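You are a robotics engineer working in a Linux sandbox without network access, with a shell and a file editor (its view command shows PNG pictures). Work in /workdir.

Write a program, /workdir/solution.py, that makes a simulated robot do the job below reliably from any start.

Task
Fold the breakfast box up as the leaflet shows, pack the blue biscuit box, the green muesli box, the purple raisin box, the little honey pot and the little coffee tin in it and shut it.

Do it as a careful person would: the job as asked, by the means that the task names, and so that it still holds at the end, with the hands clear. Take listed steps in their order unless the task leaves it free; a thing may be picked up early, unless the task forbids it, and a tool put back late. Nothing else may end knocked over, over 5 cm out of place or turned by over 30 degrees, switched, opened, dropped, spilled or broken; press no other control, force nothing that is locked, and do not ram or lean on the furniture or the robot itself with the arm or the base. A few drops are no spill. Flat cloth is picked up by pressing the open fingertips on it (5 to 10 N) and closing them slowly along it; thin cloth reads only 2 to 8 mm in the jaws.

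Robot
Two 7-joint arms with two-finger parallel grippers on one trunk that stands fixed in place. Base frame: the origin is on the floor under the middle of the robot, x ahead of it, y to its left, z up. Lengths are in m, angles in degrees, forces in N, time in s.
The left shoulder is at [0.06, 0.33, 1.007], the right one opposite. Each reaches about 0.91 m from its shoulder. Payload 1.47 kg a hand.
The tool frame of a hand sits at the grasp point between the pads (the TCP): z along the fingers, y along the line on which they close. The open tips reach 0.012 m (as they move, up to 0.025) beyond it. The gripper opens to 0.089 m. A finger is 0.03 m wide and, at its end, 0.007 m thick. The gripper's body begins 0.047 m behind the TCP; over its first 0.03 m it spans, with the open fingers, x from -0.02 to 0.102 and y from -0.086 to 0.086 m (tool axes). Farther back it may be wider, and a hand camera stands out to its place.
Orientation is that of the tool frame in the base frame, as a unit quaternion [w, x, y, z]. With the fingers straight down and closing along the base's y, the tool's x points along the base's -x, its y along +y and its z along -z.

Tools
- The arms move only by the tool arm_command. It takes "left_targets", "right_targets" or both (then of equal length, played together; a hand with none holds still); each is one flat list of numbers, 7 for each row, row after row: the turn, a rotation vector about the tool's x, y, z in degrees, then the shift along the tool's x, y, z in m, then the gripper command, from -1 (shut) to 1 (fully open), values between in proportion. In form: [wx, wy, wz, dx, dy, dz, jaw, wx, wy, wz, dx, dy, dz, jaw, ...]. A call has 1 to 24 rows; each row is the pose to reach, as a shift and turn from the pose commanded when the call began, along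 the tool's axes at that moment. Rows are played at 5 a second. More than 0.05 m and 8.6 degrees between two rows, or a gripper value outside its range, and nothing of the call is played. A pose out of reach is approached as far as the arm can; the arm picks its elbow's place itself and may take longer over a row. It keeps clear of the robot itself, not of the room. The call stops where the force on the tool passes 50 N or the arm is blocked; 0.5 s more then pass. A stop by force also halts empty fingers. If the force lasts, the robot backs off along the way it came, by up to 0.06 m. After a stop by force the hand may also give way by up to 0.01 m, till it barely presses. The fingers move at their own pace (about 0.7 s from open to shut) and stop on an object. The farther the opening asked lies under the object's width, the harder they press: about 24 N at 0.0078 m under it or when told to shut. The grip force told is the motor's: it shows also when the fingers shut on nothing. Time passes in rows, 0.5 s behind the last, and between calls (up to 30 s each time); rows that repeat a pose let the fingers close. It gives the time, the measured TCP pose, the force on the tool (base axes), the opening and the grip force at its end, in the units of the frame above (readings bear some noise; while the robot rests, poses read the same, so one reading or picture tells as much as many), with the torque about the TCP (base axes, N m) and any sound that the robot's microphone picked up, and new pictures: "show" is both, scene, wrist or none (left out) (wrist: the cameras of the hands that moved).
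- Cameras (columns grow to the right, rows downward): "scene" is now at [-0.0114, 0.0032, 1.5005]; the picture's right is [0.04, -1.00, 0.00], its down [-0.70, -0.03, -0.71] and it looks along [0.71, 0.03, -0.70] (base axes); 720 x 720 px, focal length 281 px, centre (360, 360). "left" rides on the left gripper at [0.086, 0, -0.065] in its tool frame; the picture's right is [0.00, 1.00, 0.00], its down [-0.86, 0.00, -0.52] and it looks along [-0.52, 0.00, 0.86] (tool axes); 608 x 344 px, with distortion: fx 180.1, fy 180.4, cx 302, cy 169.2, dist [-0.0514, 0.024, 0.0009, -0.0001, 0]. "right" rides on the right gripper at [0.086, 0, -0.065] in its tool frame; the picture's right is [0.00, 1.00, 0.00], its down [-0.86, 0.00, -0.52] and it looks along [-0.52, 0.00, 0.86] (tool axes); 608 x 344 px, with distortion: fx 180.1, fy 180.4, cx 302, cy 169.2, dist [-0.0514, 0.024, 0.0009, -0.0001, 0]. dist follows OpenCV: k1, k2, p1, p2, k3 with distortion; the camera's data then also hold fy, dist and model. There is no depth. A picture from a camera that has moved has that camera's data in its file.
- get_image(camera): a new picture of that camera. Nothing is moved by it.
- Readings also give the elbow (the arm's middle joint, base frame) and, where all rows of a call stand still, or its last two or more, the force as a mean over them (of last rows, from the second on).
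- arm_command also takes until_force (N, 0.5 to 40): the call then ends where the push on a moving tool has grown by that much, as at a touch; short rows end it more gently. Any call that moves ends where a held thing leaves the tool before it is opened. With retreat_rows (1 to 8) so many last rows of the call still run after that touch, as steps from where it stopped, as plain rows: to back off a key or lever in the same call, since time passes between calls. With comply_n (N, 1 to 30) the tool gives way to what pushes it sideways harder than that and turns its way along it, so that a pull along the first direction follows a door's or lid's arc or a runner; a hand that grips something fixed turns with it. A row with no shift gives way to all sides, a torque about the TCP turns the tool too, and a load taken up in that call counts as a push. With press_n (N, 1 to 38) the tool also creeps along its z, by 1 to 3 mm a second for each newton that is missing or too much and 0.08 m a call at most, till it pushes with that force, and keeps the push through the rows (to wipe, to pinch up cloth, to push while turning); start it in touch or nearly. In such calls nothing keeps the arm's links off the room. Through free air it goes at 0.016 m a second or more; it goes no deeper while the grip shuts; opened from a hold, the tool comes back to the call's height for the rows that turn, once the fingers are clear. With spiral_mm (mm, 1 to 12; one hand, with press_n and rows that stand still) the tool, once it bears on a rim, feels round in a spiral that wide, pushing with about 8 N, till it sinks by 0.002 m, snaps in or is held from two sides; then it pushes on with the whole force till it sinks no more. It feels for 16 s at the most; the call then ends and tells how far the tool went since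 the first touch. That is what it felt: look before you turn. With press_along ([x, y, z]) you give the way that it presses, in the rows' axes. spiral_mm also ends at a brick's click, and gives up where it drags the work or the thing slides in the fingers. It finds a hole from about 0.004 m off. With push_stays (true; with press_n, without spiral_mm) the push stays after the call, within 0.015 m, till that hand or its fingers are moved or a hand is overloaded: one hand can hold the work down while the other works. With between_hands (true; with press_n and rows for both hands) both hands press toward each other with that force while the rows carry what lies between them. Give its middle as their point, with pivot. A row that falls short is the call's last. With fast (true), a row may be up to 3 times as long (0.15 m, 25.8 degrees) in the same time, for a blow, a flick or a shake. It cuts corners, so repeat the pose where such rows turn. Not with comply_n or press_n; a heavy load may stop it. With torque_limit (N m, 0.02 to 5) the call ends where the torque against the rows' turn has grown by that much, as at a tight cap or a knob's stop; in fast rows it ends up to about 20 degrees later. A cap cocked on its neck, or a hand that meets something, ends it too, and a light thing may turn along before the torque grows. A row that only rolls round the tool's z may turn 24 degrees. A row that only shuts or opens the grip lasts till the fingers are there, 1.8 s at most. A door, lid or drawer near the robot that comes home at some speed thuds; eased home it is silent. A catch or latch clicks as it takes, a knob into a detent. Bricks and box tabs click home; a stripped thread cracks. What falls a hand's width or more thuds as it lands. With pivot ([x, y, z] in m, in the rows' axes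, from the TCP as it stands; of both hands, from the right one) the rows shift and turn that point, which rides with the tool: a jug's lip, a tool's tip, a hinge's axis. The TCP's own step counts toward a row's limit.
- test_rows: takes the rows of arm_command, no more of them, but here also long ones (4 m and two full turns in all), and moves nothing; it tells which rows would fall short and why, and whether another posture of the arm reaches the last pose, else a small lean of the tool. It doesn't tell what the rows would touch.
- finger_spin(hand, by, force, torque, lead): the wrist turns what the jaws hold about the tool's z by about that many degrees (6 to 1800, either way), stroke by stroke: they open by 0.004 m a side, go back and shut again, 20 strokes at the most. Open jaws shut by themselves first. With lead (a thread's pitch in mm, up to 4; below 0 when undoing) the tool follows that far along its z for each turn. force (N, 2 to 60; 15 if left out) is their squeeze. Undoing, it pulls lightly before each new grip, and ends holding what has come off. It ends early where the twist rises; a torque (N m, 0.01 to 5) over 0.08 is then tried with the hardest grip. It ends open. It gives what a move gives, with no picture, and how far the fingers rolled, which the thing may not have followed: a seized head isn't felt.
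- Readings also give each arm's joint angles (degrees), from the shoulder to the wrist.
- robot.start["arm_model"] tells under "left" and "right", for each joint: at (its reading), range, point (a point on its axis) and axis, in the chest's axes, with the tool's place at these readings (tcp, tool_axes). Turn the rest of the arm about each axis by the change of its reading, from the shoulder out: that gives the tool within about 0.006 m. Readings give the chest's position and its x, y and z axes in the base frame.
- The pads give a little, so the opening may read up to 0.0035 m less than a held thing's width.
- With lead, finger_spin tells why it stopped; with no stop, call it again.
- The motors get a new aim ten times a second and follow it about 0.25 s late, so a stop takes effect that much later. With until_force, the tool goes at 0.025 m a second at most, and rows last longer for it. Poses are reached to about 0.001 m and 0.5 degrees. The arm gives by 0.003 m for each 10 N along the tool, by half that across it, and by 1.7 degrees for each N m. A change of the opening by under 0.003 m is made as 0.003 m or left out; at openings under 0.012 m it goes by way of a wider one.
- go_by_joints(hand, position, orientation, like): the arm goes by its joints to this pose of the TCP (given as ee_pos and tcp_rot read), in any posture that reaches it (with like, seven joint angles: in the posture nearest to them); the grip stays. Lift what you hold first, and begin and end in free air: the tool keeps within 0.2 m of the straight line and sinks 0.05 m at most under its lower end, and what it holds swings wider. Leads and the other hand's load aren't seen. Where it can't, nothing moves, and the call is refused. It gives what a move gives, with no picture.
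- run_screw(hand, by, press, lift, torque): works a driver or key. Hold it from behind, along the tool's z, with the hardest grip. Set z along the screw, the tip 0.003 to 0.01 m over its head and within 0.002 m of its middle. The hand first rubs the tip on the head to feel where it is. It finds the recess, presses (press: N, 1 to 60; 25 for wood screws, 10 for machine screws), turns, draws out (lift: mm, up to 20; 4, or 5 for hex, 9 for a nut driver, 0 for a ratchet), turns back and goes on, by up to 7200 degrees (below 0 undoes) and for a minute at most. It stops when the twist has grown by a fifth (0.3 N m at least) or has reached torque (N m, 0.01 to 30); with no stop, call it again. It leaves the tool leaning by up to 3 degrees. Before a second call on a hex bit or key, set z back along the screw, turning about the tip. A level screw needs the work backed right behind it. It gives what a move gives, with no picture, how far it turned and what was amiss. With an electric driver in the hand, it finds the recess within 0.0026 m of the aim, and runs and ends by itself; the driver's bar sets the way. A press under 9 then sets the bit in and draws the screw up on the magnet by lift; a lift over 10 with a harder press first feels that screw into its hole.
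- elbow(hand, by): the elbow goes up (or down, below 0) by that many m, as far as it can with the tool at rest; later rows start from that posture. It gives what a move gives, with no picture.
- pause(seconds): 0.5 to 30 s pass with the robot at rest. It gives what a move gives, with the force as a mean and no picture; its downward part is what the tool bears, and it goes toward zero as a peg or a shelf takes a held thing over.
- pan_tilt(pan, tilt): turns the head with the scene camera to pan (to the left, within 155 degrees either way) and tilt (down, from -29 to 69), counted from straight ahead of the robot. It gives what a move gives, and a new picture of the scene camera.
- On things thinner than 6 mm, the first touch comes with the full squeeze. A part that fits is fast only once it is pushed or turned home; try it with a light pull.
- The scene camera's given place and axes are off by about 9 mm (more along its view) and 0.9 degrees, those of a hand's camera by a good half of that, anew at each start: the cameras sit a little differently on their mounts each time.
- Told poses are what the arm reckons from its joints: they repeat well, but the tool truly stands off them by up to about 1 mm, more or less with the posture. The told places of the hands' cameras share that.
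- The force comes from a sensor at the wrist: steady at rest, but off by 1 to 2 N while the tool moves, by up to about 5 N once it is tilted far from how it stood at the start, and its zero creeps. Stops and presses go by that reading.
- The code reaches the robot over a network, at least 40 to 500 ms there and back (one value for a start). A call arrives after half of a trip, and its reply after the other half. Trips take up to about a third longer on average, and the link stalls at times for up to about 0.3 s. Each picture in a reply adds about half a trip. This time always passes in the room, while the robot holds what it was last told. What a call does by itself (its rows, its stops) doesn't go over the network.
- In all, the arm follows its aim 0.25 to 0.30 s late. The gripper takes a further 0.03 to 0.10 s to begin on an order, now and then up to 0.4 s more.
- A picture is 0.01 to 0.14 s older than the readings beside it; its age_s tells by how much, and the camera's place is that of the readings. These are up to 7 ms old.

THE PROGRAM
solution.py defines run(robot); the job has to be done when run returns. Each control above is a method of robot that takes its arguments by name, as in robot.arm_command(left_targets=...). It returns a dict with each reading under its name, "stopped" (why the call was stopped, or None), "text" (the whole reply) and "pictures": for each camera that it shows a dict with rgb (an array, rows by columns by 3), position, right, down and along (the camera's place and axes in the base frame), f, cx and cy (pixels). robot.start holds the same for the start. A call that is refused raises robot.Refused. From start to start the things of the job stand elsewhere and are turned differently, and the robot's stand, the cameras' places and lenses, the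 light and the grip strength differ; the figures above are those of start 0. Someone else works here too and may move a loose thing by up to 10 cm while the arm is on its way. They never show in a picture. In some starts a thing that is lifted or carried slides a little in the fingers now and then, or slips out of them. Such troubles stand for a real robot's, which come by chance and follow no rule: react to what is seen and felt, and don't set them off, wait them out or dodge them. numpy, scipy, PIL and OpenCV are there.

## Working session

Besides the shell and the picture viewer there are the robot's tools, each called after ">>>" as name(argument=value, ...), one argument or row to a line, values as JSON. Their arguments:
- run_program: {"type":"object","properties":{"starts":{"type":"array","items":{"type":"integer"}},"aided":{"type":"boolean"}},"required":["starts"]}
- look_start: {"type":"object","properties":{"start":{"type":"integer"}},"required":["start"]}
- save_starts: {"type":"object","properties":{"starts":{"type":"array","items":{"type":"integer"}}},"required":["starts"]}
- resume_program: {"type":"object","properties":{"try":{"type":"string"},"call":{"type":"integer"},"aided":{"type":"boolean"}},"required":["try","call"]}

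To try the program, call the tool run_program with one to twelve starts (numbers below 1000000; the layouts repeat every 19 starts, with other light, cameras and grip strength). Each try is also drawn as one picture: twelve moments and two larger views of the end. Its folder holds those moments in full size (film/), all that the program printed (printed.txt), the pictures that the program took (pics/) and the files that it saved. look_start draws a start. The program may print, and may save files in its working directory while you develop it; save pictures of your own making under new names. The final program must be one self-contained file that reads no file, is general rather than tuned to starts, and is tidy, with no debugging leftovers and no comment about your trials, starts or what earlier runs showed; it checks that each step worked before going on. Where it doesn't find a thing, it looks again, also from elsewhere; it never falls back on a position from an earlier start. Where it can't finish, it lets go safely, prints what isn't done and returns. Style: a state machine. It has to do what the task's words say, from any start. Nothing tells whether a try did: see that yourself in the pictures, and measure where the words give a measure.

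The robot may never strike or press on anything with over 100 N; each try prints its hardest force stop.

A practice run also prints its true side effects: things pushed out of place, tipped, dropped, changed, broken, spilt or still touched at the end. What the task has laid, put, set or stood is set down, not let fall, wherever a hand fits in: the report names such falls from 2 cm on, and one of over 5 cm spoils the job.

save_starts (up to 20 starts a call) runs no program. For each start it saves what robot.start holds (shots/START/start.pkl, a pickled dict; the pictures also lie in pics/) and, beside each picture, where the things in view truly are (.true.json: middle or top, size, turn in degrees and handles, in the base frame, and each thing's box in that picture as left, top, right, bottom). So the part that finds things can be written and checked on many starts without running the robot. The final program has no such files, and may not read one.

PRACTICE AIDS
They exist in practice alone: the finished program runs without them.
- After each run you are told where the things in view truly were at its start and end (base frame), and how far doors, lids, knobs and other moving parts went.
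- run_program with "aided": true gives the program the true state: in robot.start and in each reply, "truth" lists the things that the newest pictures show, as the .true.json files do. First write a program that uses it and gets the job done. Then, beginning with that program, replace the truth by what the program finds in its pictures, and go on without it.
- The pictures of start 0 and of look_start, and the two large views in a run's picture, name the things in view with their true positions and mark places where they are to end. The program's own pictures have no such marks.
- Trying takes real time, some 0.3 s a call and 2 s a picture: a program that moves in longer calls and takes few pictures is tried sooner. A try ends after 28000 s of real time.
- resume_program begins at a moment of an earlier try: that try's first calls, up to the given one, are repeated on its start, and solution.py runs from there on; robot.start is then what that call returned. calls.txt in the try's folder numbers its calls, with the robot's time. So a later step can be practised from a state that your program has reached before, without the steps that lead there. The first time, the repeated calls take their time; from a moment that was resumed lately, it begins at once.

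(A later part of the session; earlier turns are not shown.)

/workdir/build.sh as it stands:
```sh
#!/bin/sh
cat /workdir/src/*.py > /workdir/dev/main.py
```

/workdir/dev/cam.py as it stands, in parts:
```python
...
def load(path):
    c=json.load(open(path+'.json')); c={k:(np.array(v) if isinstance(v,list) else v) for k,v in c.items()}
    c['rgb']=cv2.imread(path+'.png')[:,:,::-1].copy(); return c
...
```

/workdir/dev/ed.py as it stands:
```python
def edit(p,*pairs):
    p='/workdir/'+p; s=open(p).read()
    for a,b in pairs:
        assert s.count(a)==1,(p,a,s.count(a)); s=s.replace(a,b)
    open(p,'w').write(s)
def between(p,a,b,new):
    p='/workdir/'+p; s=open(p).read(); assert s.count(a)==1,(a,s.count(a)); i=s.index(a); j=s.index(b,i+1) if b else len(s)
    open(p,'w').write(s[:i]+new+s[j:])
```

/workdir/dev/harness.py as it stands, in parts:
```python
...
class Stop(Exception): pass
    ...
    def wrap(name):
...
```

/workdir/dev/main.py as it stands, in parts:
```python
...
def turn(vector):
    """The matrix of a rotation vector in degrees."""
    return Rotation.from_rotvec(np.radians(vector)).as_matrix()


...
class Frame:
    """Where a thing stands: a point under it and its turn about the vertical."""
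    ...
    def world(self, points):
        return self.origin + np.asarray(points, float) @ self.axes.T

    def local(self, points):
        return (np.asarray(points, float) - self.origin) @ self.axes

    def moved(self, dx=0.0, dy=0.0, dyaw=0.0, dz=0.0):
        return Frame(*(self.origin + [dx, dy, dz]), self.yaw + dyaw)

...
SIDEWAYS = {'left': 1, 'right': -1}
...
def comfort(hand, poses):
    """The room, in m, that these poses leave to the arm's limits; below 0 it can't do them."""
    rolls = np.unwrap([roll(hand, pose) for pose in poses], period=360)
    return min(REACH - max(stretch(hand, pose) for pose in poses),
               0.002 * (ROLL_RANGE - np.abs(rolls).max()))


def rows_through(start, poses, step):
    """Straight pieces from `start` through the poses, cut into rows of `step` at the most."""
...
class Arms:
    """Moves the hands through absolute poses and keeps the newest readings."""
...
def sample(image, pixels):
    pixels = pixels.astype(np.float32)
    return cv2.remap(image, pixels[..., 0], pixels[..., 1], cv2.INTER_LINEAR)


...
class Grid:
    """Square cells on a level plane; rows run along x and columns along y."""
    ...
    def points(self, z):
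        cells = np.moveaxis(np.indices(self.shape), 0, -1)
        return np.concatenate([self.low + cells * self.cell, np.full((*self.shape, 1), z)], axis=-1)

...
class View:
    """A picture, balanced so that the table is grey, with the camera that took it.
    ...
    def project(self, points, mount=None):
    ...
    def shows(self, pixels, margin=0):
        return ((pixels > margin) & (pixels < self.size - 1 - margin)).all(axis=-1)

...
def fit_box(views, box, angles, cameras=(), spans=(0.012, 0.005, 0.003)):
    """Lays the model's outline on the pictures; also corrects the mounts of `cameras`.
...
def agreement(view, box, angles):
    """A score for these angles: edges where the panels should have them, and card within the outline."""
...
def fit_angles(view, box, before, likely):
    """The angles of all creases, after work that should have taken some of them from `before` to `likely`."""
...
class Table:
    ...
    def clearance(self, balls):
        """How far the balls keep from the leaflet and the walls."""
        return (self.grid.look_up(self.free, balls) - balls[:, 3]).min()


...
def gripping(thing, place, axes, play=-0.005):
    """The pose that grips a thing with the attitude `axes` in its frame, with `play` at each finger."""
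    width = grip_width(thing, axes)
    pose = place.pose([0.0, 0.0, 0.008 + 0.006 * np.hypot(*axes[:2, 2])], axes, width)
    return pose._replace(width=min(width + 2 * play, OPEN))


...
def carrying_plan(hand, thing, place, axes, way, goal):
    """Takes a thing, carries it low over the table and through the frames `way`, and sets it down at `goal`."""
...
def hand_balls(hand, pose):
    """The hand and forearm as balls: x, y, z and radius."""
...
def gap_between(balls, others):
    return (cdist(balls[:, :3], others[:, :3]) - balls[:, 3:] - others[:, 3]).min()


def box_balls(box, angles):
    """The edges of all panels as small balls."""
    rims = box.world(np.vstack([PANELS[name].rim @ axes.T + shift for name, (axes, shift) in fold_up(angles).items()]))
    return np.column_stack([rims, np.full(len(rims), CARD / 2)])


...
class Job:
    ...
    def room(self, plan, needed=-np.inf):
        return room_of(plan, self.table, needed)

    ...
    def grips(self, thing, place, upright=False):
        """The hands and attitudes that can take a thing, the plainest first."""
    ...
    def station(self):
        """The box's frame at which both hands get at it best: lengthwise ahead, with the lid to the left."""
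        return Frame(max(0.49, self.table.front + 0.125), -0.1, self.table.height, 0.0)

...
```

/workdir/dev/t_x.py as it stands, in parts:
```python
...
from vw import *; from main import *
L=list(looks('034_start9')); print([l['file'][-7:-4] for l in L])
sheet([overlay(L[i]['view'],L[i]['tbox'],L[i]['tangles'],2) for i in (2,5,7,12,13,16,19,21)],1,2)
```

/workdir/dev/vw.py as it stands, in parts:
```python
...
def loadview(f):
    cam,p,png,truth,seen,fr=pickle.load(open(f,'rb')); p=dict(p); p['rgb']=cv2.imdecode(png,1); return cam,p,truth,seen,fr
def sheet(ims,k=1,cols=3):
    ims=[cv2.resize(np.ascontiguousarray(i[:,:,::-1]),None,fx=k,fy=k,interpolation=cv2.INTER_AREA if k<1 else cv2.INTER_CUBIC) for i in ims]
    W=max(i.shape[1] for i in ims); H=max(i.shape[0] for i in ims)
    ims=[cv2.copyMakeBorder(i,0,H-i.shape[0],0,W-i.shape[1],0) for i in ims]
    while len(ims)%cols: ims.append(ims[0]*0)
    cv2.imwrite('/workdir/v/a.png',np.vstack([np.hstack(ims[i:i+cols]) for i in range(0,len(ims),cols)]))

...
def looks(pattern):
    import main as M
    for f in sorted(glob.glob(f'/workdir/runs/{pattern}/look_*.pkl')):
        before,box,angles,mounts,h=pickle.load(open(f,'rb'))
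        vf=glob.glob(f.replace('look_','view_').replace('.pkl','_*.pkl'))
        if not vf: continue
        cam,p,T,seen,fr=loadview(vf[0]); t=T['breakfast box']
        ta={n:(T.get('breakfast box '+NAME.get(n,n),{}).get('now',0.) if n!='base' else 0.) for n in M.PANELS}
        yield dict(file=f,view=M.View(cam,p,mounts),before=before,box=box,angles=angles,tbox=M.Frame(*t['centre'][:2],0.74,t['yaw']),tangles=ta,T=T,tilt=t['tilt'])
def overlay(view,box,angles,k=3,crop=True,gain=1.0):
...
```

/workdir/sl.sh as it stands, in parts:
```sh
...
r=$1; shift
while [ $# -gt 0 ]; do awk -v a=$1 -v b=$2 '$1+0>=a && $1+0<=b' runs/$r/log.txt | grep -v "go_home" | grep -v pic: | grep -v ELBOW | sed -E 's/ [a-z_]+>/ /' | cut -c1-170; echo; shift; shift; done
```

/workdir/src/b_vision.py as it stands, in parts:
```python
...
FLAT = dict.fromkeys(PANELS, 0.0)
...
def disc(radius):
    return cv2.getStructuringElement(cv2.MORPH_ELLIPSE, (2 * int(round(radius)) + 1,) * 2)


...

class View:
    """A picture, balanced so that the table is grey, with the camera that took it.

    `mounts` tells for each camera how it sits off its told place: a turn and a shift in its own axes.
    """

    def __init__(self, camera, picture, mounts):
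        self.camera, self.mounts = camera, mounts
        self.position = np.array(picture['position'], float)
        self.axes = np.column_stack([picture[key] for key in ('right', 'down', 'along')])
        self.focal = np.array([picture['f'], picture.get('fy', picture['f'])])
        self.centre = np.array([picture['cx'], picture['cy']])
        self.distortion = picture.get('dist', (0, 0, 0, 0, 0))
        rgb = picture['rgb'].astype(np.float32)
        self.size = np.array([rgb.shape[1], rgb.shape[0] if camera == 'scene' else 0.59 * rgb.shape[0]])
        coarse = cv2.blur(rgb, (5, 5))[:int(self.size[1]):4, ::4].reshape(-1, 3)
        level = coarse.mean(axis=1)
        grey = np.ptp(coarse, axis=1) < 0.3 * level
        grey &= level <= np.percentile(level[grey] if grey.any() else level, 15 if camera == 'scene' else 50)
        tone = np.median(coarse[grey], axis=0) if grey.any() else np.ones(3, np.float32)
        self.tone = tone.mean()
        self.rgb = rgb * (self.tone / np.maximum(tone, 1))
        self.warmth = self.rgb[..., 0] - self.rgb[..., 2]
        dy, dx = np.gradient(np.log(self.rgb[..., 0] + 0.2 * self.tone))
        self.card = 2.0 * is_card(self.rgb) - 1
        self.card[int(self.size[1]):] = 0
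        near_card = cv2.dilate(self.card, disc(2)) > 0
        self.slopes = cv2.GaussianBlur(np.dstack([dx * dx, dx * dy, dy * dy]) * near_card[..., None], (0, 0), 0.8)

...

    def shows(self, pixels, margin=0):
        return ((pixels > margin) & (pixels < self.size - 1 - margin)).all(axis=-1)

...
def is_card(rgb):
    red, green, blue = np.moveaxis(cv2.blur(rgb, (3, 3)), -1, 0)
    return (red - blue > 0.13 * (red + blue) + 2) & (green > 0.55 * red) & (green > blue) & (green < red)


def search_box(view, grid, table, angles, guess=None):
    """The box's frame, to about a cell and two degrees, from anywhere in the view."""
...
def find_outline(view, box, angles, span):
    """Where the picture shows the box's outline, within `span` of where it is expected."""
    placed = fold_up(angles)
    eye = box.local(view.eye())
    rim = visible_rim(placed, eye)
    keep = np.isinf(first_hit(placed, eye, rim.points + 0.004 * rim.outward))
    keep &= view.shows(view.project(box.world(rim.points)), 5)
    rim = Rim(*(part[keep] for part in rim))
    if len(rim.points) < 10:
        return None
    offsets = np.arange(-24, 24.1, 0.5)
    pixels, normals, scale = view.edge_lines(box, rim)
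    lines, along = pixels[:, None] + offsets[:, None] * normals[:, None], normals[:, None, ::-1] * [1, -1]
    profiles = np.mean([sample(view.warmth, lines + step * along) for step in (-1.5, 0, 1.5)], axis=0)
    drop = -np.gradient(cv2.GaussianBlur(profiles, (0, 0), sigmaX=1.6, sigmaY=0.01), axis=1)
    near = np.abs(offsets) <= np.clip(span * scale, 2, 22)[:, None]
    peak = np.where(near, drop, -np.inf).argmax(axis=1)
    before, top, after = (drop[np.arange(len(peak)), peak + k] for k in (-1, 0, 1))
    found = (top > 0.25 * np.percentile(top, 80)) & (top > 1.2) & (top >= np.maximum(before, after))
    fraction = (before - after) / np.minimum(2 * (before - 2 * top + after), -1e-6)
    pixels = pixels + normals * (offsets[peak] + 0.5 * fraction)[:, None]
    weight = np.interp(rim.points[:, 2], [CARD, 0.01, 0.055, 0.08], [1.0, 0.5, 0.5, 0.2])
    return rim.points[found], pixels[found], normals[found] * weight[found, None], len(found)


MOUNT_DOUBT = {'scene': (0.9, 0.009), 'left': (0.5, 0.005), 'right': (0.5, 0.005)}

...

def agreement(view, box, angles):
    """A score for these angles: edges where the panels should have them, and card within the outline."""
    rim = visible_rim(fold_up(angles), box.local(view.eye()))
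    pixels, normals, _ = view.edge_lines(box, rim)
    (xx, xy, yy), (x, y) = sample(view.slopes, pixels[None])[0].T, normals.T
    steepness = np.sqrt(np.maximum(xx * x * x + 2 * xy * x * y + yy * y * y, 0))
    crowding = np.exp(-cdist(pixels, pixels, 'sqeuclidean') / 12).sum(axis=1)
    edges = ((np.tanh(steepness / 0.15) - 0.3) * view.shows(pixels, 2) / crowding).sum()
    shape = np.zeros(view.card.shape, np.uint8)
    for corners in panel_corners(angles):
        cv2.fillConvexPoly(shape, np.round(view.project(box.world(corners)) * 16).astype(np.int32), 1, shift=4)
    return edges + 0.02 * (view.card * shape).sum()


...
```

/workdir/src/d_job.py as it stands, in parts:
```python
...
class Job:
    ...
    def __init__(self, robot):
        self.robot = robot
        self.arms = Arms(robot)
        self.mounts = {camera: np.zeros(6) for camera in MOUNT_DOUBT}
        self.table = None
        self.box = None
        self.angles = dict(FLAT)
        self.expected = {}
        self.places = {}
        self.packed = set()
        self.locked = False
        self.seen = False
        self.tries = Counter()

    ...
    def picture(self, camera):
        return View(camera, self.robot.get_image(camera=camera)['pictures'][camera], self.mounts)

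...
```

View /workdir/v/a.png

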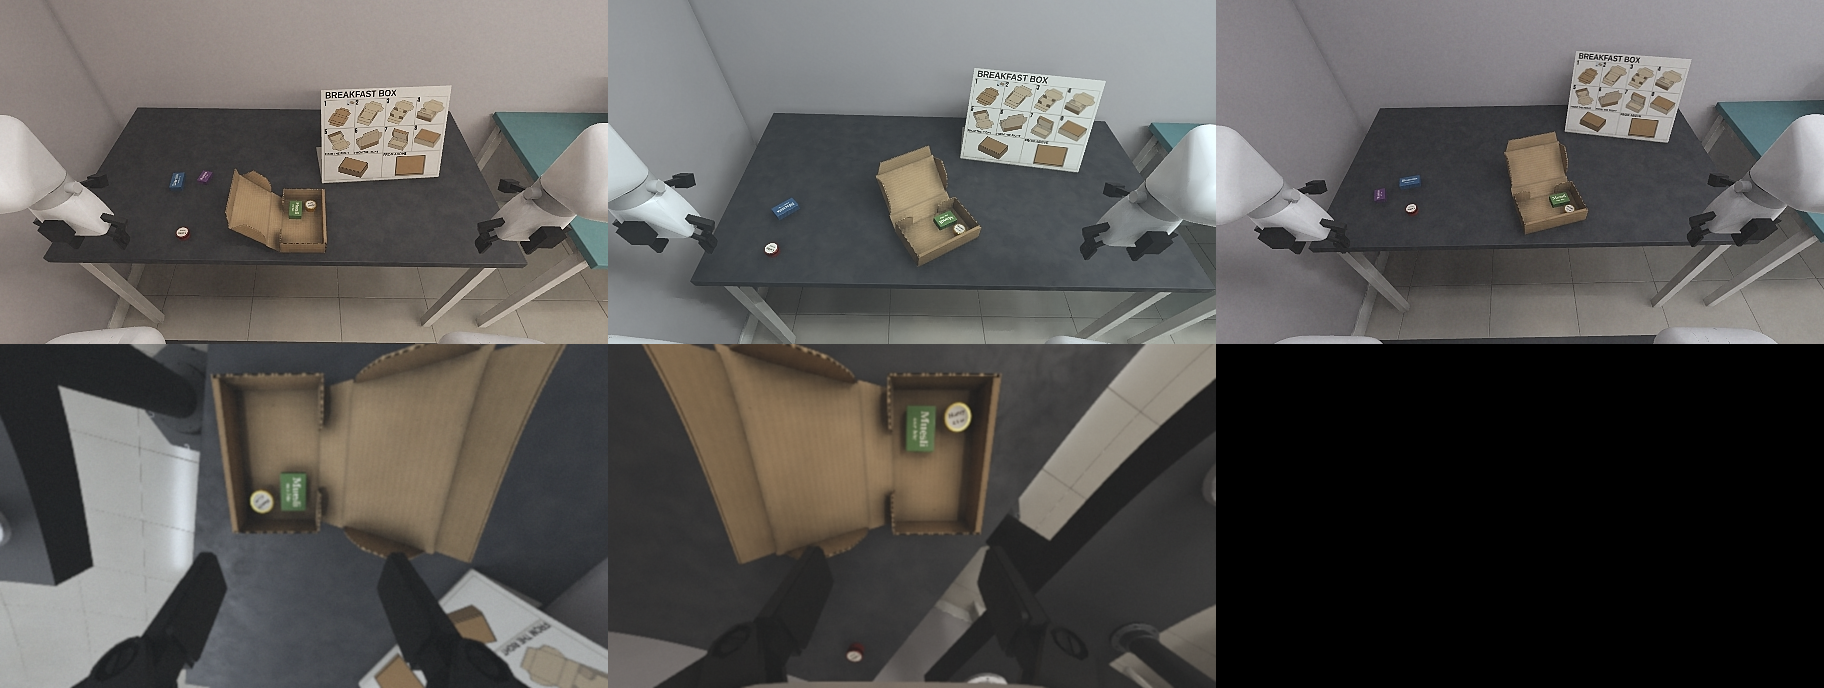

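```bash
cd /workdir/dev; cat >> vw.py <<'E'
def snap(run,call):
    import main as M
    first,d,a,sp=pickle.loads(pickle.load(open(f'/workdir/runs/{run}/snaps.pkl','rb'))[call])
    job=M.Job.__new__(M.Job); job.__dict__.update(d); job.arms=M.Arms.__new__(M.Arms); job.arms.__dict__.update(a)
    job.places={next(t for t in M.THINGS if t.name==k.name):v for k,v in job.places.items()}
    return job,sp
E
python3 - <<'E'
import sys; sys.dont_write_bytecode=True
from vw import *; from main import *
np.set_printoptions(suppress=True,precision=3)
job,sp=snap('035_start32',408)
cam,p,T,_,_=loadview('../runs/035_start32/view_411_right.pkl'); v=View(cam,p,job.mounts); t=T['breakfast box']
b,s=fit_box([v],job.box,job.angles); print(job.box.origin,b.origin,b.yaw,s,t,job.angles, job.mounts)
an=fit_angles(v,b,job.angles,{'back wall':job.angles['back wall']}); b,s=fit_box([v],b,an,spans=(0.005,0.003)); print(an['back wall'],b.origin,s)
sheet([overlay(v,b,an,3)],1,1)
job,sp=snap('035_start26',314); print(job.table.front,job.box.origin,[(t.colour,p.origin,p.yaw) for t,p in job.places.items()])
for yaw in (-60,-75,-90):
  for y in (-0.1,0,0.1):
    box=Frame(job.station().origin[0],y,0.74,yaw); print(yaw,y,round(job.table.clearance(box_balls(box,job.angles)),3),end=' ')
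    thing=THINGS[0]; place=job.places[thing]; walls=box_balls(box,job.angles); x,y=thing.slot
    for (hand,camera,axes),entry in product(job.grips(thing,place,upright=True),((x,-0.125),(-0.18,-0.005),(0.18,-0.005))):
        at=lambda x,y,z:Frame(*box.world([x,y,z]),box.yaw-90-camera)
        way=[at(*entry,CARRY_HEIGHT),at(*entry,OVER_WALL),at(x,y,OVER_WALL)]
        plan=carrying_plan(hand,thing,place,axes,way,at(x,y,CARD)); path=rows_through(plan[3].paths[hand][0],plan[3].paths[hand],0.02)
        print(f'|{hand[0]}{camera} x{way[0].origin[0]:.2f} c{comfort(hand,[gripping(thing,way[-1],axes)]):.3f} g{gap_between(np.vstack([hand_balls(hand,pose)[:-3] for pose in path]),walls):.3f} r{job.room(plan):.3f}',end='')
    print()
E
```

```text
[ 0.556 -0.1    0.74 ] [ 0.555 -0.099  0.74 ] -75.10699545290204 0.813953488372093 {'name': 'breakfast box', 'centre': [0.557, -0.099, 0.741], 'size': [0.203, 0.133, 0.003], 'yaw': -75.0, 'tilt': 0, 'foot_top_z': [0.74, 0.743]} {'base': 0.0, 'front wall': 90.0, 'wall top': 90.0, 'inner wall': 90.0, 'back wall': 44.0, 'lid': 0.0, 'flap': 39.0, 'right side': 90.0, 'right front ear': 90.0, 'right back ear': 85.0, 'right wing': 85.0, 'left side': 90.0, 'left front ear': 90.0, 'left back ear': 84.0, 'left wing': 89.0} {'scene': array([-0.057,  0.141,  1.046,  0.001,  0.004,  0.013]), 'left': array([ 0.136, -0.031,  0.053,  0.002,  0.003, -0.009]), 'right': array([-0.358, -0.788, -0.049,  0.005,  0.002,  0.012])}
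0.0 [ 0.555 -0.099  0.74 ] 0.44545454545454544
0.38537194353789156 [ 0.512 -0.101  0.741] [('green', array([ 0.558, -0.076,  0.743]), -2.0), ('blue', array([0.68 , 0.436, 0.741]), 2.0), ('purple', array([0.7  , 0.346, 0.741]), 163.0), ('gold', array([ 0.478, -0.452,  0.741]), 0.0), ('red', array([0.464, 0.364, 0.741]), 0.0)]
-60 -0.1 -0.001 |l-90 x0.38 c0.100 g-0.012 r0.071|l-90 x0.42 c0.100 g0.020 r0.071|l-90 x0.60 c0.100 g-0.043 r-0.088|l90 x0.38 c0.100 g-0.013 r0.071|l90 x0.42 c0.100 g0.020 r0.071|l90 x0.60 c0.100 g-0.042 r-0.091
-60 0 0.048 |l-90 x0.38 c0.084 g-0.013 r0.071|l-90 x0.42 c0.084 g0.020 r0.071|l-90 x0.60 c0.084 g-0.044 r-0.017|l90 x0.38 c0.084 g-0.028 r0.071|l90 x0.42 c0.084 g0.014 r0.071|l90 x0.60 c0.084 g-0.046 r-0.021
-60 0.1 0.131 |l-90 x0.38 c0.063 g-0.027 r0.063|l-90 x0.42 c0.063 g0.004 r0.044|l-90 x0.60 c0.063 g-0.043 r0.041|l90 x0.38 c0.063 g-0.027 r0.063|l90 x0.42 c0.063 g-0.015 r0.044|l90 x0.60 c0.063 g-0.045 r0.031
-75 -0.1 -0.001 |l-90 x0.38 c0.069 g-0.013 r0.069|l-90 x0.46 c0.069 g0.020 r0.061|l-90 x0.55 c0.069 g-0.017 r-0.027|l90 x0.38 c0.069 g-0.010 r0.069|l90 x0.46 c0.069 g0.020 r0.056|l90 x0.55 c0.069 g-0.024 r-0.072
-75 0 0.013 |l-90 x0.38 c0.052 g-0.014 r0.052|l-90 x0.46 c0.052 g0.020 r0.040|l-90 x0.55 c0.052 g-0.024 r0.036|l90 x0.38 c0.052 g-0.012 r0.052|l90 x0.46 c0.052 g0.020 r0.033|l90 x0.55 c0.052 g-0.023 r0.003
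-75 0.1 0.108 |l-90 x0.38 c0.033 g-0.011 r0.033|l-90 x0.46 c0.033 g0.020 r0.017|l-90 x0.55 c0.033 g-0.026 r0.033|l90 x0.38 c0.033 g-0.013 r0.033|l90 x0.46 c0.033 g0.019 r0.006|l90 x0.55 c0.033 g-0.026 r0.033
-90 -0.1 -0.001 |l-90 x0.39 c0.038 g-0.013 r0.038|l-90 x0.51 c0.038 g0.020 r0.019|l-90 x0.51 c0.038 g-0.012 r-0.051|l90 x0.39 c0.038 g-0.012 r0.038|l90 x0.51 c0.038 g0.020 r0.029|l90 x0.51 c0.038 g-0.022 r-0.034
-90 0 -0.001 |l-90 x0.39 c0.022 g-0.012 r0.022|l-90 x0.51 c0.022 g0.020 r-0.003|l-90 x0.51 c0.022 g-0.017 r0.022|l90 x0.39 c0.022 g-0.012 r0.022|l90 x0.51 c0.022 g0.020 r0.011|l90 x0.51 c0.022 g-0.027 r0.022
-90 0.1 0.07 |l-90 x0.39 c0.003 g-0.012 r0.003|l-90 x0.51 c0.003 g0.020 r-0.027|l-90 x0.51 c0.003 g-0.022 r0.003|l90 x0.39 c0.003 g-0.012 r0.003|l90 x0.51 c0.003 g0.020 r-0.013|l90 x0.51 c0.003 g-0.024 r0.003
```

View /workdir/v/a.png

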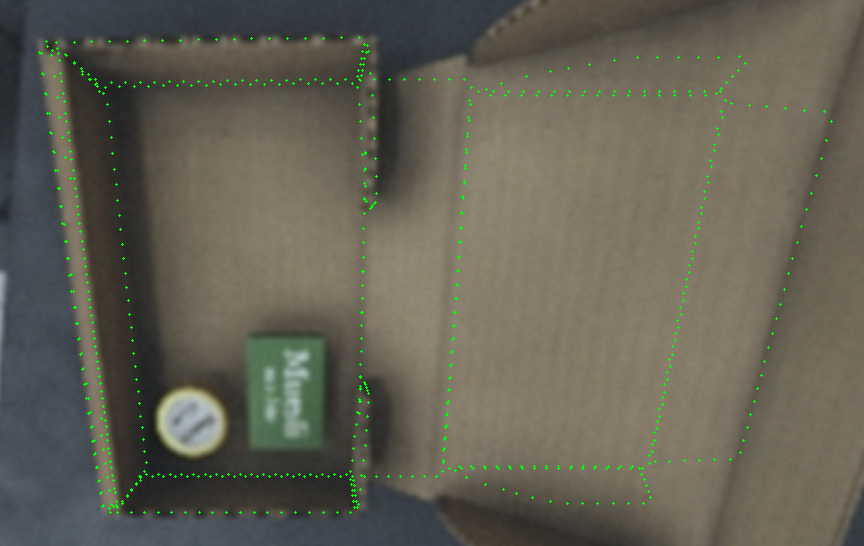

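```bash
cd /workdir/dev; python3 - <<'E'
import sys; sys.dont_write_bytecode=True
from vw import *; from main import *
np.set_printoptions(suppress=True,precision=0,linewidth=200)
for run in ('035_start32','035_start37','035_start19','035_start26','034_start9'):
  for c in ('left','right','scene'):
    out=[]
    fs=sorted(glob.glob(f'../runs/{run}/view_*_{c}.pkl'))
    for f in fs[::max(1,len(fs)//5)]:
        cam,p,T,_,_=loadview(f); v=View(cam,p,{cam:np.zeros(6)}); t=T['breakfast box']; box=Frame(*t['centre'][:2],0.74,t['yaw'])
        g=Grid((0.46,-0.4),(0.75,0.4),0.01); P=g.points(0.74).reshape(-1,3); L=box.local(P); px=v.project(P); ok=v.shows(px,3)
        raw=sample(p['rgb'].astype(np.float32),px[None])[0]
        tab=ok&((np.abs(L[:,0])>0.2)|(L[:,1]<-0.2)); card=ok&(np.abs(L[:,0])<0.07)&(np.abs(L[:,1])<0.04)
        gain=v.rgb[50,300]/np.maximum(p['rgb'][50,300],1)
        if tab.sum()>20: out.append(f"{np.median(raw[tab],0)}{np.median(raw[card],0) if card.sum()>5 else ''}b{np.median(raw[tab],0)*gain}".replace('.',''))
    print(run[-2:],c[0],' '.join(out))
E
```

```text
32 l [94 89 87][167 132  99]b[90 90 90] [87 82 81][146 114  85]b[83 83 83] [63 59 57]b[60 60 59] [91 85 84][150 118  88]b[87 87 86]
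32 r [81 84 90][140 122  99]b[85 85 85] [67 70 75]b[71 71 71]
32 s [64 65 68][150 128 102]b[65 65 66] [67 67 71][155 133 106]b[68 68 69] [65 66 69][137 116  93]b[66 66 67] [60 61 64][134 114  90]b[61 61 62] [60 61 64][134 113  90]b[61 61 62] [60 61 64][133 113  89]b[61 61 62]
37 l [61 60 60][151 126  95]b[60 60 60] [49 48 48][133 110  82]b[49 48 48] [51 50 52][137 113  85]b[51 50 52] [52 52 54]b[52 52 54]
37 r [47 45 44][133 107  79]b[45 46 46] [49 47 46][123  99  73]b[47 47 47] [79 75 73][135 108  79]b[76 76 75] [75 72 69][116  93  67]b[72 72 71] [54 52 50]b[52 52 52]
37 s [66 71 74][175 157 124]b[70 70 71] [67 72 75][175 157 124]b[71 71 72] [72 77 80][128 114  91]b[76 76 76] [67 73 76][135 129  97]b[71 72 73] [67 72 75][113 124  91]b[71 71 72] [68 73 77][139 127  99]b[72 72 73]
19 l [61 56 53][150 118  83]b[56 56 57] [90 83 76][153 120  84]b[84 83 81] [51 47 44][146 114  80]b[47 47 48] [60 57 53]b[56 57 57] [96 89 81][167 130  92]b[90 89 86] [87 81 74][154 121  84]b[82 81 79] [84 78 71][136 106  74]b[79 78 76] [85 78 72][137 106  74]b[79 79 77]
19 r [88 86 82][159 131  96]b[87 86 84] [95 93 88][163 133  97]b[94 92 90] [94 91 87][139 114  83]b[92 91 89] [82 79 75][122 100  73]b[80 79 77]
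19 s [71 68 63][183 146 103]b[67 67 68] [72 69 64][186 150 106]b[68 68 69] [79 74 69][189 152 107]b[74 74 74] [81 77 71][185 149 105]b[76 76 76] [82 77 72][172 137  97]b[77 77 77] [81 77 71][171 136  96]b[76 77 77]
26 l [83 80 75][194 162 117]b[79 79 79] [103  99  93][167 135  97]b[99 99 98] [99 95 90][152 125  89]b[95 95 95]
26 r [106 103 100][185 153 114]b[104 103 102] [103  99  96][198 164 122]b[101  99  97] [85 83 80]b[83 83 83] [108 105 101][194 160 119]b[105 105 103] [109 107 103][183 148 110]b[107 107 105] [103 100  97][176 144 106]b[101 100  99] [85 82 80]b[83 82 82]
26 s [69 66 65][161 132  99]b[67 67 66] [69 66 65][159 131  98]b[67 67 67] [70 66 64][168 140 105]b[68 66 66] [70 65 64][157 127  95]b[68 66 65] [73 71 70][147 120  90]b[71 71 71] [73 70 69][133 111  83]b[71 70 70]
t9 l [76 74 73][170 144 108]b[75 74 73] [63 63 64][166 140 105]b[63 63 64] [68 67 67][166 140 105]b[67 67 68] [58 57 57]b[58 58 57] [67 66 67]b[66 67 67] [64 63 63]b[64 64 64] [75 72 71]b[74 73 71]
t9 r [100  94  88][172 138 100]b[95 94 92] [87 83 77][138 109  78]b[84 84 80] [91 85 82][145 114  82]b[87 86 85] [98 93 88][138 115  81]b[93 93 92]
t9 s [70 65 63][180 144 104]b[65 66 67] [74 69 66][182 146 105]b[70 70 70] [75 69 66][170 134  96]b[70 70 70] [78 72 69][147 120  85]b[72 73 73] [76 71 67][106  94  79]b[71 71 72] [75 70 67][175 135  96]b[70 71 71]
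```

```bash
cd /workdir/dev; python3 - <<'E'
import sys; sys.dont_write_bytecode=True
from vw import *; from main import *
np.set_printoptions(suppress=True,precision=0,linewidth=200)
for run in ('035_start32','035_start37','035_start19'):
  for c in ('left','right'):
    out=[]
    for f in sorted(glob.glob(f'../runs/{run}/view_*_{c}.pkl'))[:24]:
        cam,p,T,_,_=loadview(f); v=View(cam,p,{cam:np.zeros(6)})
        gain=v.rgb.mean((0,1))/p['rgb'].mean((0,1)); out.append(f'{100*gain[0]/gain[2]:.0f}/{v.tone:.0f}')
    print(run[-2:],c[0],' '.join(out))
job,sp=snap('035_start32',408)
cam,p,T,_,_=loadview('../runs/035_start32/view_411_right.pkl'); v=View(cam,p,job.mounts)
b,s=fit_box([v],job.box,job.angles)
print([(a,round(agreement(v,b,{**job.angles,'back wall':a}))) for a in range(0,60,4)])
sheet([np.clip(v.rgb,0,255).astype(np.uint8),np.dstack([(v.card+1)*127]*3).astype(np.uint8)],1,2)
E
```

```text
32 l 92/65 92/60 92/59 93/59 93/59 93/54 92/55 92/58 92/54 92/57 93/59
32 r 113/60 113/58 113/58 112/60 113/57 112/63 112/63 113/58 112/64 112/59 112/60 112/61 112/60 112/60 112/64 111/60 111/64 109/58 112/69 108/64 111/56 107/68 112/64 107/60
37 l 98/55 99/53 99/46 98/46 99/52 99/46 100/47 99/45 99/51 99/48 99/48 100/48
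37 r 94/47 94/51 94/51 94/49 94/50 94/51 94/56 94/50 94/52 94/45 94/48 94/54 94/48 94/51 94/49 94/51 94/54 94/49 94/49 94/51 93/49 94/58 94/55 90/51
19 l 86/42 87/53 86/46 87/53 87/48 88/57 88/51 88/49 88/49
19 r 96/59 96/58 97/59 95/57 96/60 96/58 96/60 96/62 96/59 96/66 96/60 96/60 96/63 96/62 96/56 96/54 96/58 96/61
[(0, -745), (4, -776), (8, -810), (12, -846), (16, -886), (20, -928), (24, -970), (28, -1015), (32, -1058), (36, -1095), (40, -1121), (44, -1133), (48, -1129), (52, -1112), (56, -1078)]
```

View /workdir/v/a.png

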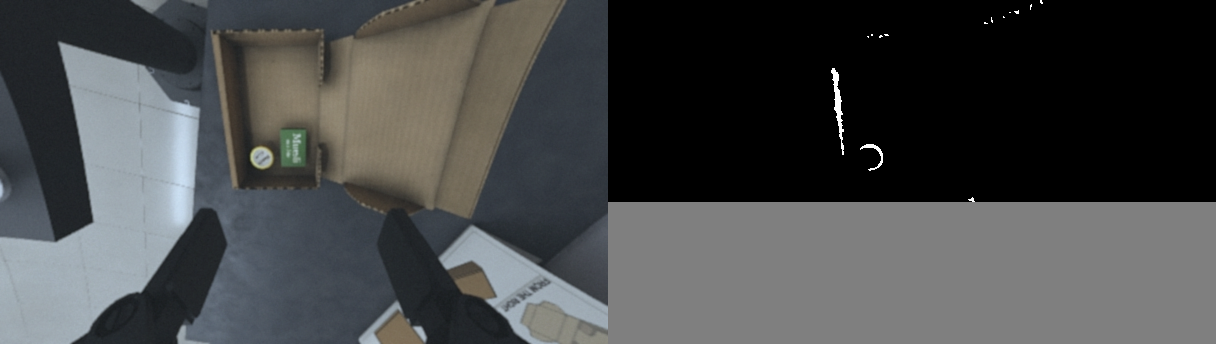

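```bash
cd /workdir/dev; python3 - <<'E'
import sys; sys.dont_write_bytecode=True
from ed import *
between('src/b_vision.py','class View:','    def shows(','''class Camera:
    """What is learnt of a camera: its colour cast, and how it sits off its told place (a turn and a shift)."""

    def __init__(self, name):
        self.name = name
        self.on_hand = name in SIDEWAYS
        self.mount = np.zeros(6)
        self.mount_doubt = np.repeat((0.5, 0.005) if self.on_hand else (0.9, 0.009), 3)
        self.table_colours = []

    def table_colour(self, rgb):
        """The colour of the dark grey table top in this camera's pictures, this one included."""
        coarse = cv2.blur(rgb, (5, 5))[::4, ::4].reshape(-1, 3)
        grey = coarse[np.ptp(coarse, axis=1) <= 0.3 * coarse.mean(axis=1)]
        level = grey.mean(axis=1)
        self.table_colours.append(np.median(grey[level <= np.percentile(level, 50 if self.on_hand else 15)], axis=0))
        colours = np.maximum(self.table_colours, 1)
        levels = colours.mean(axis=1, keepdims=True)
        return np.median(colours / levels, axis=0) * np.median(levels)


class View:
    """A picture, balanced so that the table is grey. Of a hand's picture only the part above the fingers counts."""

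    def __init__(self, camera, picture):
        self.camera = camera
        self.position = np.array(picture['position'], float)
        self.axes = np.column_stack([picture[key] for key in ('right', 'down', 'along')])
        self.focal = np.array([picture['f'], picture.get('fy', picture['f'])])
        self.centre = np.array([picture['cx'], picture['cy']])
        self.distortion = picture.get('dist', (0, 0, 0, 0, 0))
        rgb = picture['rgb'].astype(np.float32)
        if camera.on_hand:
            rgb = rgb[:int(self.centre[1] + 0.19 * self.focal[1])]
        self.size = np.array(rgb.shape[1::-1])
        table = camera.table_colour(rgb)
        self.tone = table.mean()
        self.rgb = (rgb * self.tone / table).astype(np.float32)
        self.warmth = self.rgb[..., 0] - self.rgb[..., 2]
        self.card = 2.0 * is_card(self.rgb) - 1
        dy, dx = np.gradient(np.log(self.rgb[..., 0] + 0.2 * self.tone))
        near_card = cv2.dilate(self.card, disc(2)) > 0
        self.slopes = cv2.GaussianBlur(np.dstack([dx * dx, dx * dy, dy * dy]) * near_card[..., None], (0, 0), 0.8)

    def eye(self):
        return self.position + self.axes @ self.camera.mount[3:]

    def project(self, points, mount=None):
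        mount = self.camera.mount if mount is None else mount
        seen = (points - self.position - self.axes @ mount[3:]) @ self.axes @ turn(mount[:3])
        depth = np.maximum(seen[..., 2], 0.3 * np.linalg.norm(seen, axis=-1))
        x, y = seen[..., 0] / depth, seen[..., 1] / depth
        k1, k2, p1, p2, k3 = self.distortion
        r = x * x + y * y
        gain = 1 + r * (k1 + r * (k2 + r * k3))
        bent = np.stack([x * gain + 2 * p1 * x * y + p2 * (r + 2 * x * x),
                         y * gain + p1 * (r + 2 * y * y) + 2 * p2 * x * y], axis=-1)
        return self.centre + self.focal * bent

''')
between('src/b_vision.py','MOUNT_DOUBT = ','def agreement(','''def fit_box(views, box, angles, spans=(0.012, 0.005, 0.003), cameras=()):
    """Lays the model's outline on the pictures, ever more closely; also corrects the mounts of `cameras`.

    Gives the box's frame and the share of the outline that is borne out.
    """
    doubt = np.concatenate([[0.03, 0.03, 10]] + [camera.mount_doubt for camera in cameras])
    share = 0.0
    for span in spans:
        edges = [(view, *found) for view in views if (found := find_outline(view, box, angles, span))]
        if not edges:
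            return box, 0.0

        def unpack(values):
            values = values * doubt
            return box.moved(*values[:3]), dict(zip(cameras, values[3:].reshape(-1, 6)))

        def misses(values):
            frame, mounts = unpack(values)
            return np.concatenate([((view.project(frame.world(points), mounts.get(view.camera)) - pixels)
                                    * normals).sum(axis=1) for view, points, pixels, normals, _ in edges])

        start = np.concatenate([np.zeros(3)] + [camera.mount for camera in cameras]) / doubt
        values = least_squares(lambda v: np.concatenate([misses(v), 0.7 * v]), start,
                               loss='cauchy', f_scale=150 * span).x
        weights = np.concatenate([np.linalg.norm(edge[3], axis=1) for edge in edges])
        share = weights[np.abs(misses(values)) < 1.2].sum() / sum(edge[4] for edge in edges)
        box, corrected = unpack(values)
        for camera, mount in corrected.items():
            camera.mount = mount
    return box, share


''')
edit('src/b_vision.py',('normals[found] * weight[found, None], len(found)','normals[found] * weight[found, None], weight.sum()'),
('[1.0, 0.5, 0.5, 0.2]','[1.0, 0.5, 0.5, 0.15]'))
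edit('src/d_job.py',("self.mounts = {camera: np.zeros(6) for camera in MOUNT_DOUBT}","self.cameras = {name: Camera(name) for name in ('scene', *SIDEWAYS)}"),
("View(camera, self.robot.get_image(camera=camera)['pictures'][camera], self.mounts)","View(self.cameras[camera], self.robot.get_image(camera=camera)['pictures'][camera])"))
edit('dev/harness.py',('self.mounts','self.cameras'))
edit('dev/vw.py',('M.View(cam,p,mounts)','M.View(mounts[cam],p)'))
E
../build.sh; cat > t_cal.py <<'E'
import sys,time; sys.dont_write_bytecode=True
from vw import *; from main import *
np.set_printoptions(suppress=True,precision=1,linewidth=200)
for run in sorted(glob.glob('../runs/'+sys.argv[1])):
    C={n:Camera(n) for n in ('scene','left','right')}; V=[]
    for f in sorted(glob.glob(run+'/view_0[012]*.pkl')):
        cam,p,T,_,fr=loadview(f)
        if 'survey' in fr and ('find_box' in fr and not V or 'view_of_box' in fr) and len(V)<7: V.append(View(C[cam],p)); t=T['breakfast box']
    e=lambda b:f"{(b.origin[:2]-t['centre'][:2])*1000} {wrap(b.yaw-t['yaw']):.1f}"
    b=search_box(V[0],Grid((0.2,-0.75),(1.1,0.75),0.005),0.74,FLAT); b,s=fit_box(V[:1],b,FLAT); out=f'{run[-11:]} {len(V)} head {e(b)} {s:.2f}'
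    b,s=fit_box(V[1:],b,FLAT,(0.035,0.02)); out+=f' hands {e(b)} {s:.2f}'
    b,s=fit_box(V,b,FLAT,(0.03,0.02,0.012,0.005,0.003),list(C.values())); out+=f' all {e(b)} {s:.2f} '+' '.join(f'{fit_box([v],b,FLAT,(0.003,))[1]:.2f}' for v in V)
    print(out)
E
python3 t_cal.py '03[345]_*'
```

```text
Traceback (most recent call last):
  File "/workdir/dev/t_cal.py", line 10, in <module>
    b=search_box(V[0],Grid((0.2,-0.75),(1.1,0.75),0.005),0.74,FLAT); b,s=fit_box(V[:1],b,FLAT); out=f'{run[-11:]} {len(V)} head {e(b)} {s:.2f}'
                 ~^^^
IndexError: list index out of range
```

```bash
cd /workdir/dev; sed -i "s/if 'survey' in fr and ('find_box' in fr and not V or 'view_of_box' in fr) and len(V)<7/if ('find_box' in fr and not V or 'view_of_box' in fr and 'survey' in fr) and len(V)<7/; s/    e=lambda b/    if not V: continue\n    e=lambda b/" t_cal.py; python3 t_cal.py '03[345]_*'
```

```text
/034_start9 7 head [1.2 2.8] 0.1 0.45 hands [-1.1 -0.7] -0.2 0.24 all [-1.3 -0.7] -0.2 0.87 0.96 0.77 0.89 0.95 0.95 0.95 0.92
035_start19 7 head [-7.4 -1.8] 0.1 0.95 hands [0.9 2.9] -0.0 0.29 all [0.7 0.2] -0.3 0.94 0.97 0.90 0.97 0.92 0.94 0.96 0.94
035_start26 7 head [3.  3.9] -0.2 0.99 hands [-0.7 -1.5] 0.8 0.27 all [-0.3  0.4] 0.0 0.95 0.99 0.93 0.94 0.95 0.94 0.92 0.95
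035_start32 7 head [8.7 6.3] 0.8 0.78 hands [-4.1  6.3] -1.3 0.19 all [-0.8  1. ] -0.5 0.91 0.98 0.94 0.88 0.92 0.94 0.79 0.99
035_start37 7 head [-12.5  31.6] -0.9 0.62 hands [2.9 1.3] 0.9 0.26 all [ 0.1 -0.9] -0.9 0.92 0.98 0.97 0.70 0.99 0.94 0.94 0.91
```

```bash
cd /workdir; grep -hE "(biscuit|muesli|raisin|honey|coffee)\(|##" runs/035_start26/log.txt | grep -v ELBOW | sed -E 's/ [a-z_]+>/ /' | cut -c1-190; echo; for s in 19 32 37; do grep -hE "(biscuit|muesli|raisin|honey|coffee)\(|##" runs/035_start$s/log.txt | grep -vE "ELBOW|park>move|>feel|packing>move" | sed -E 's/ [a-z_]+>/ /' | cut -c1-190; echo; done
```

```text
  7 feel l(0,0,3) F(0,0,0) w0  ## stopped in row 14 (left hand): touch
 76 move_thing r(529,-28,37) F(0,0,0) w60 muesli(530,-28,37;-112,0)
 77 feel r(529,-28,8) F(0,-1,0) w60 muesli(530,-28,9;-112,0)  ## stopped in row 9 (right hand): touch
 90 move_thing r(521,-149,37) F(0,0,0) w35 honey(521,-148,37;-135,0)
 91 feel r(521,-148,8) F(0,0,0) w35 honey(521,-149,9;-135,0)  ## stopped in row 9 (right hand): touch
170 work r(20,-48,43) F(-1,0,3) w37 FW=90 IW=10 rfE=92 rS=90 WT=96  ## stopped in row 17 (right hand): the held thing left the tool
179 work r(31,-59,52) F(-15,-1,30) w0 IW=90 WT=89  ## heard: click, click
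297 move_thing r(47,-32,76) F(-1,0,-1) w60 muesli(47,-31,76;180,0)
298 move_thing r(47,26,76) F(-1,0,0) w60 muesli(48,26,76;180,0)
299 feel r(47,25,12) F(-1,0,0) w60 muesli(48,26,12;180,0)  ## stopped in row 18 (right hand): touch
311 move_thing r(61,-41,76) F(-1,0,-1) w36 honey(61,-39,77;109,0)
312 move_thing r(62,-24,76) F(-1,0,-1) w36 honey(62,-23,77;109,0)
313 feel r(62,-24,11) F(-1,0,0) w36 honey(62,-23,12;109,0)  ## stopped in row 18 (right hand): touch
326 bring_box l(0,-63,29) F(1,-1,2) w10 box(1,1,0;0,0) muesli(48,25,12;179,0) honey(63,-23,12;108,0)

212 work r(31,-59,52) F(-10,-5,24) w0 FW=91 IW=89 WT=90  ## heard: click, click

256 work r(30,-59,51) F(-10,-4,21) w0 FW=90 IW=90 WT=89  ## heard: click, click
407 bring_box r(-1,-63,28) F(0,-1,2) w10 box(-1,1,1;0,0) muesli(46,26,13;-1,0) honey(62,-25,13;-52,0)

270 work r(30,-59,51) F(-11,-3,25) w0 FW=90 IW=89 WT=90  ## heard: click, click
422 bring_box l(0,-63,29) F(0,-2,6) w10 box(1,1,0;0,0) muesli(46,24,12;179,0) honey(62,-27,12;-72,0)
```

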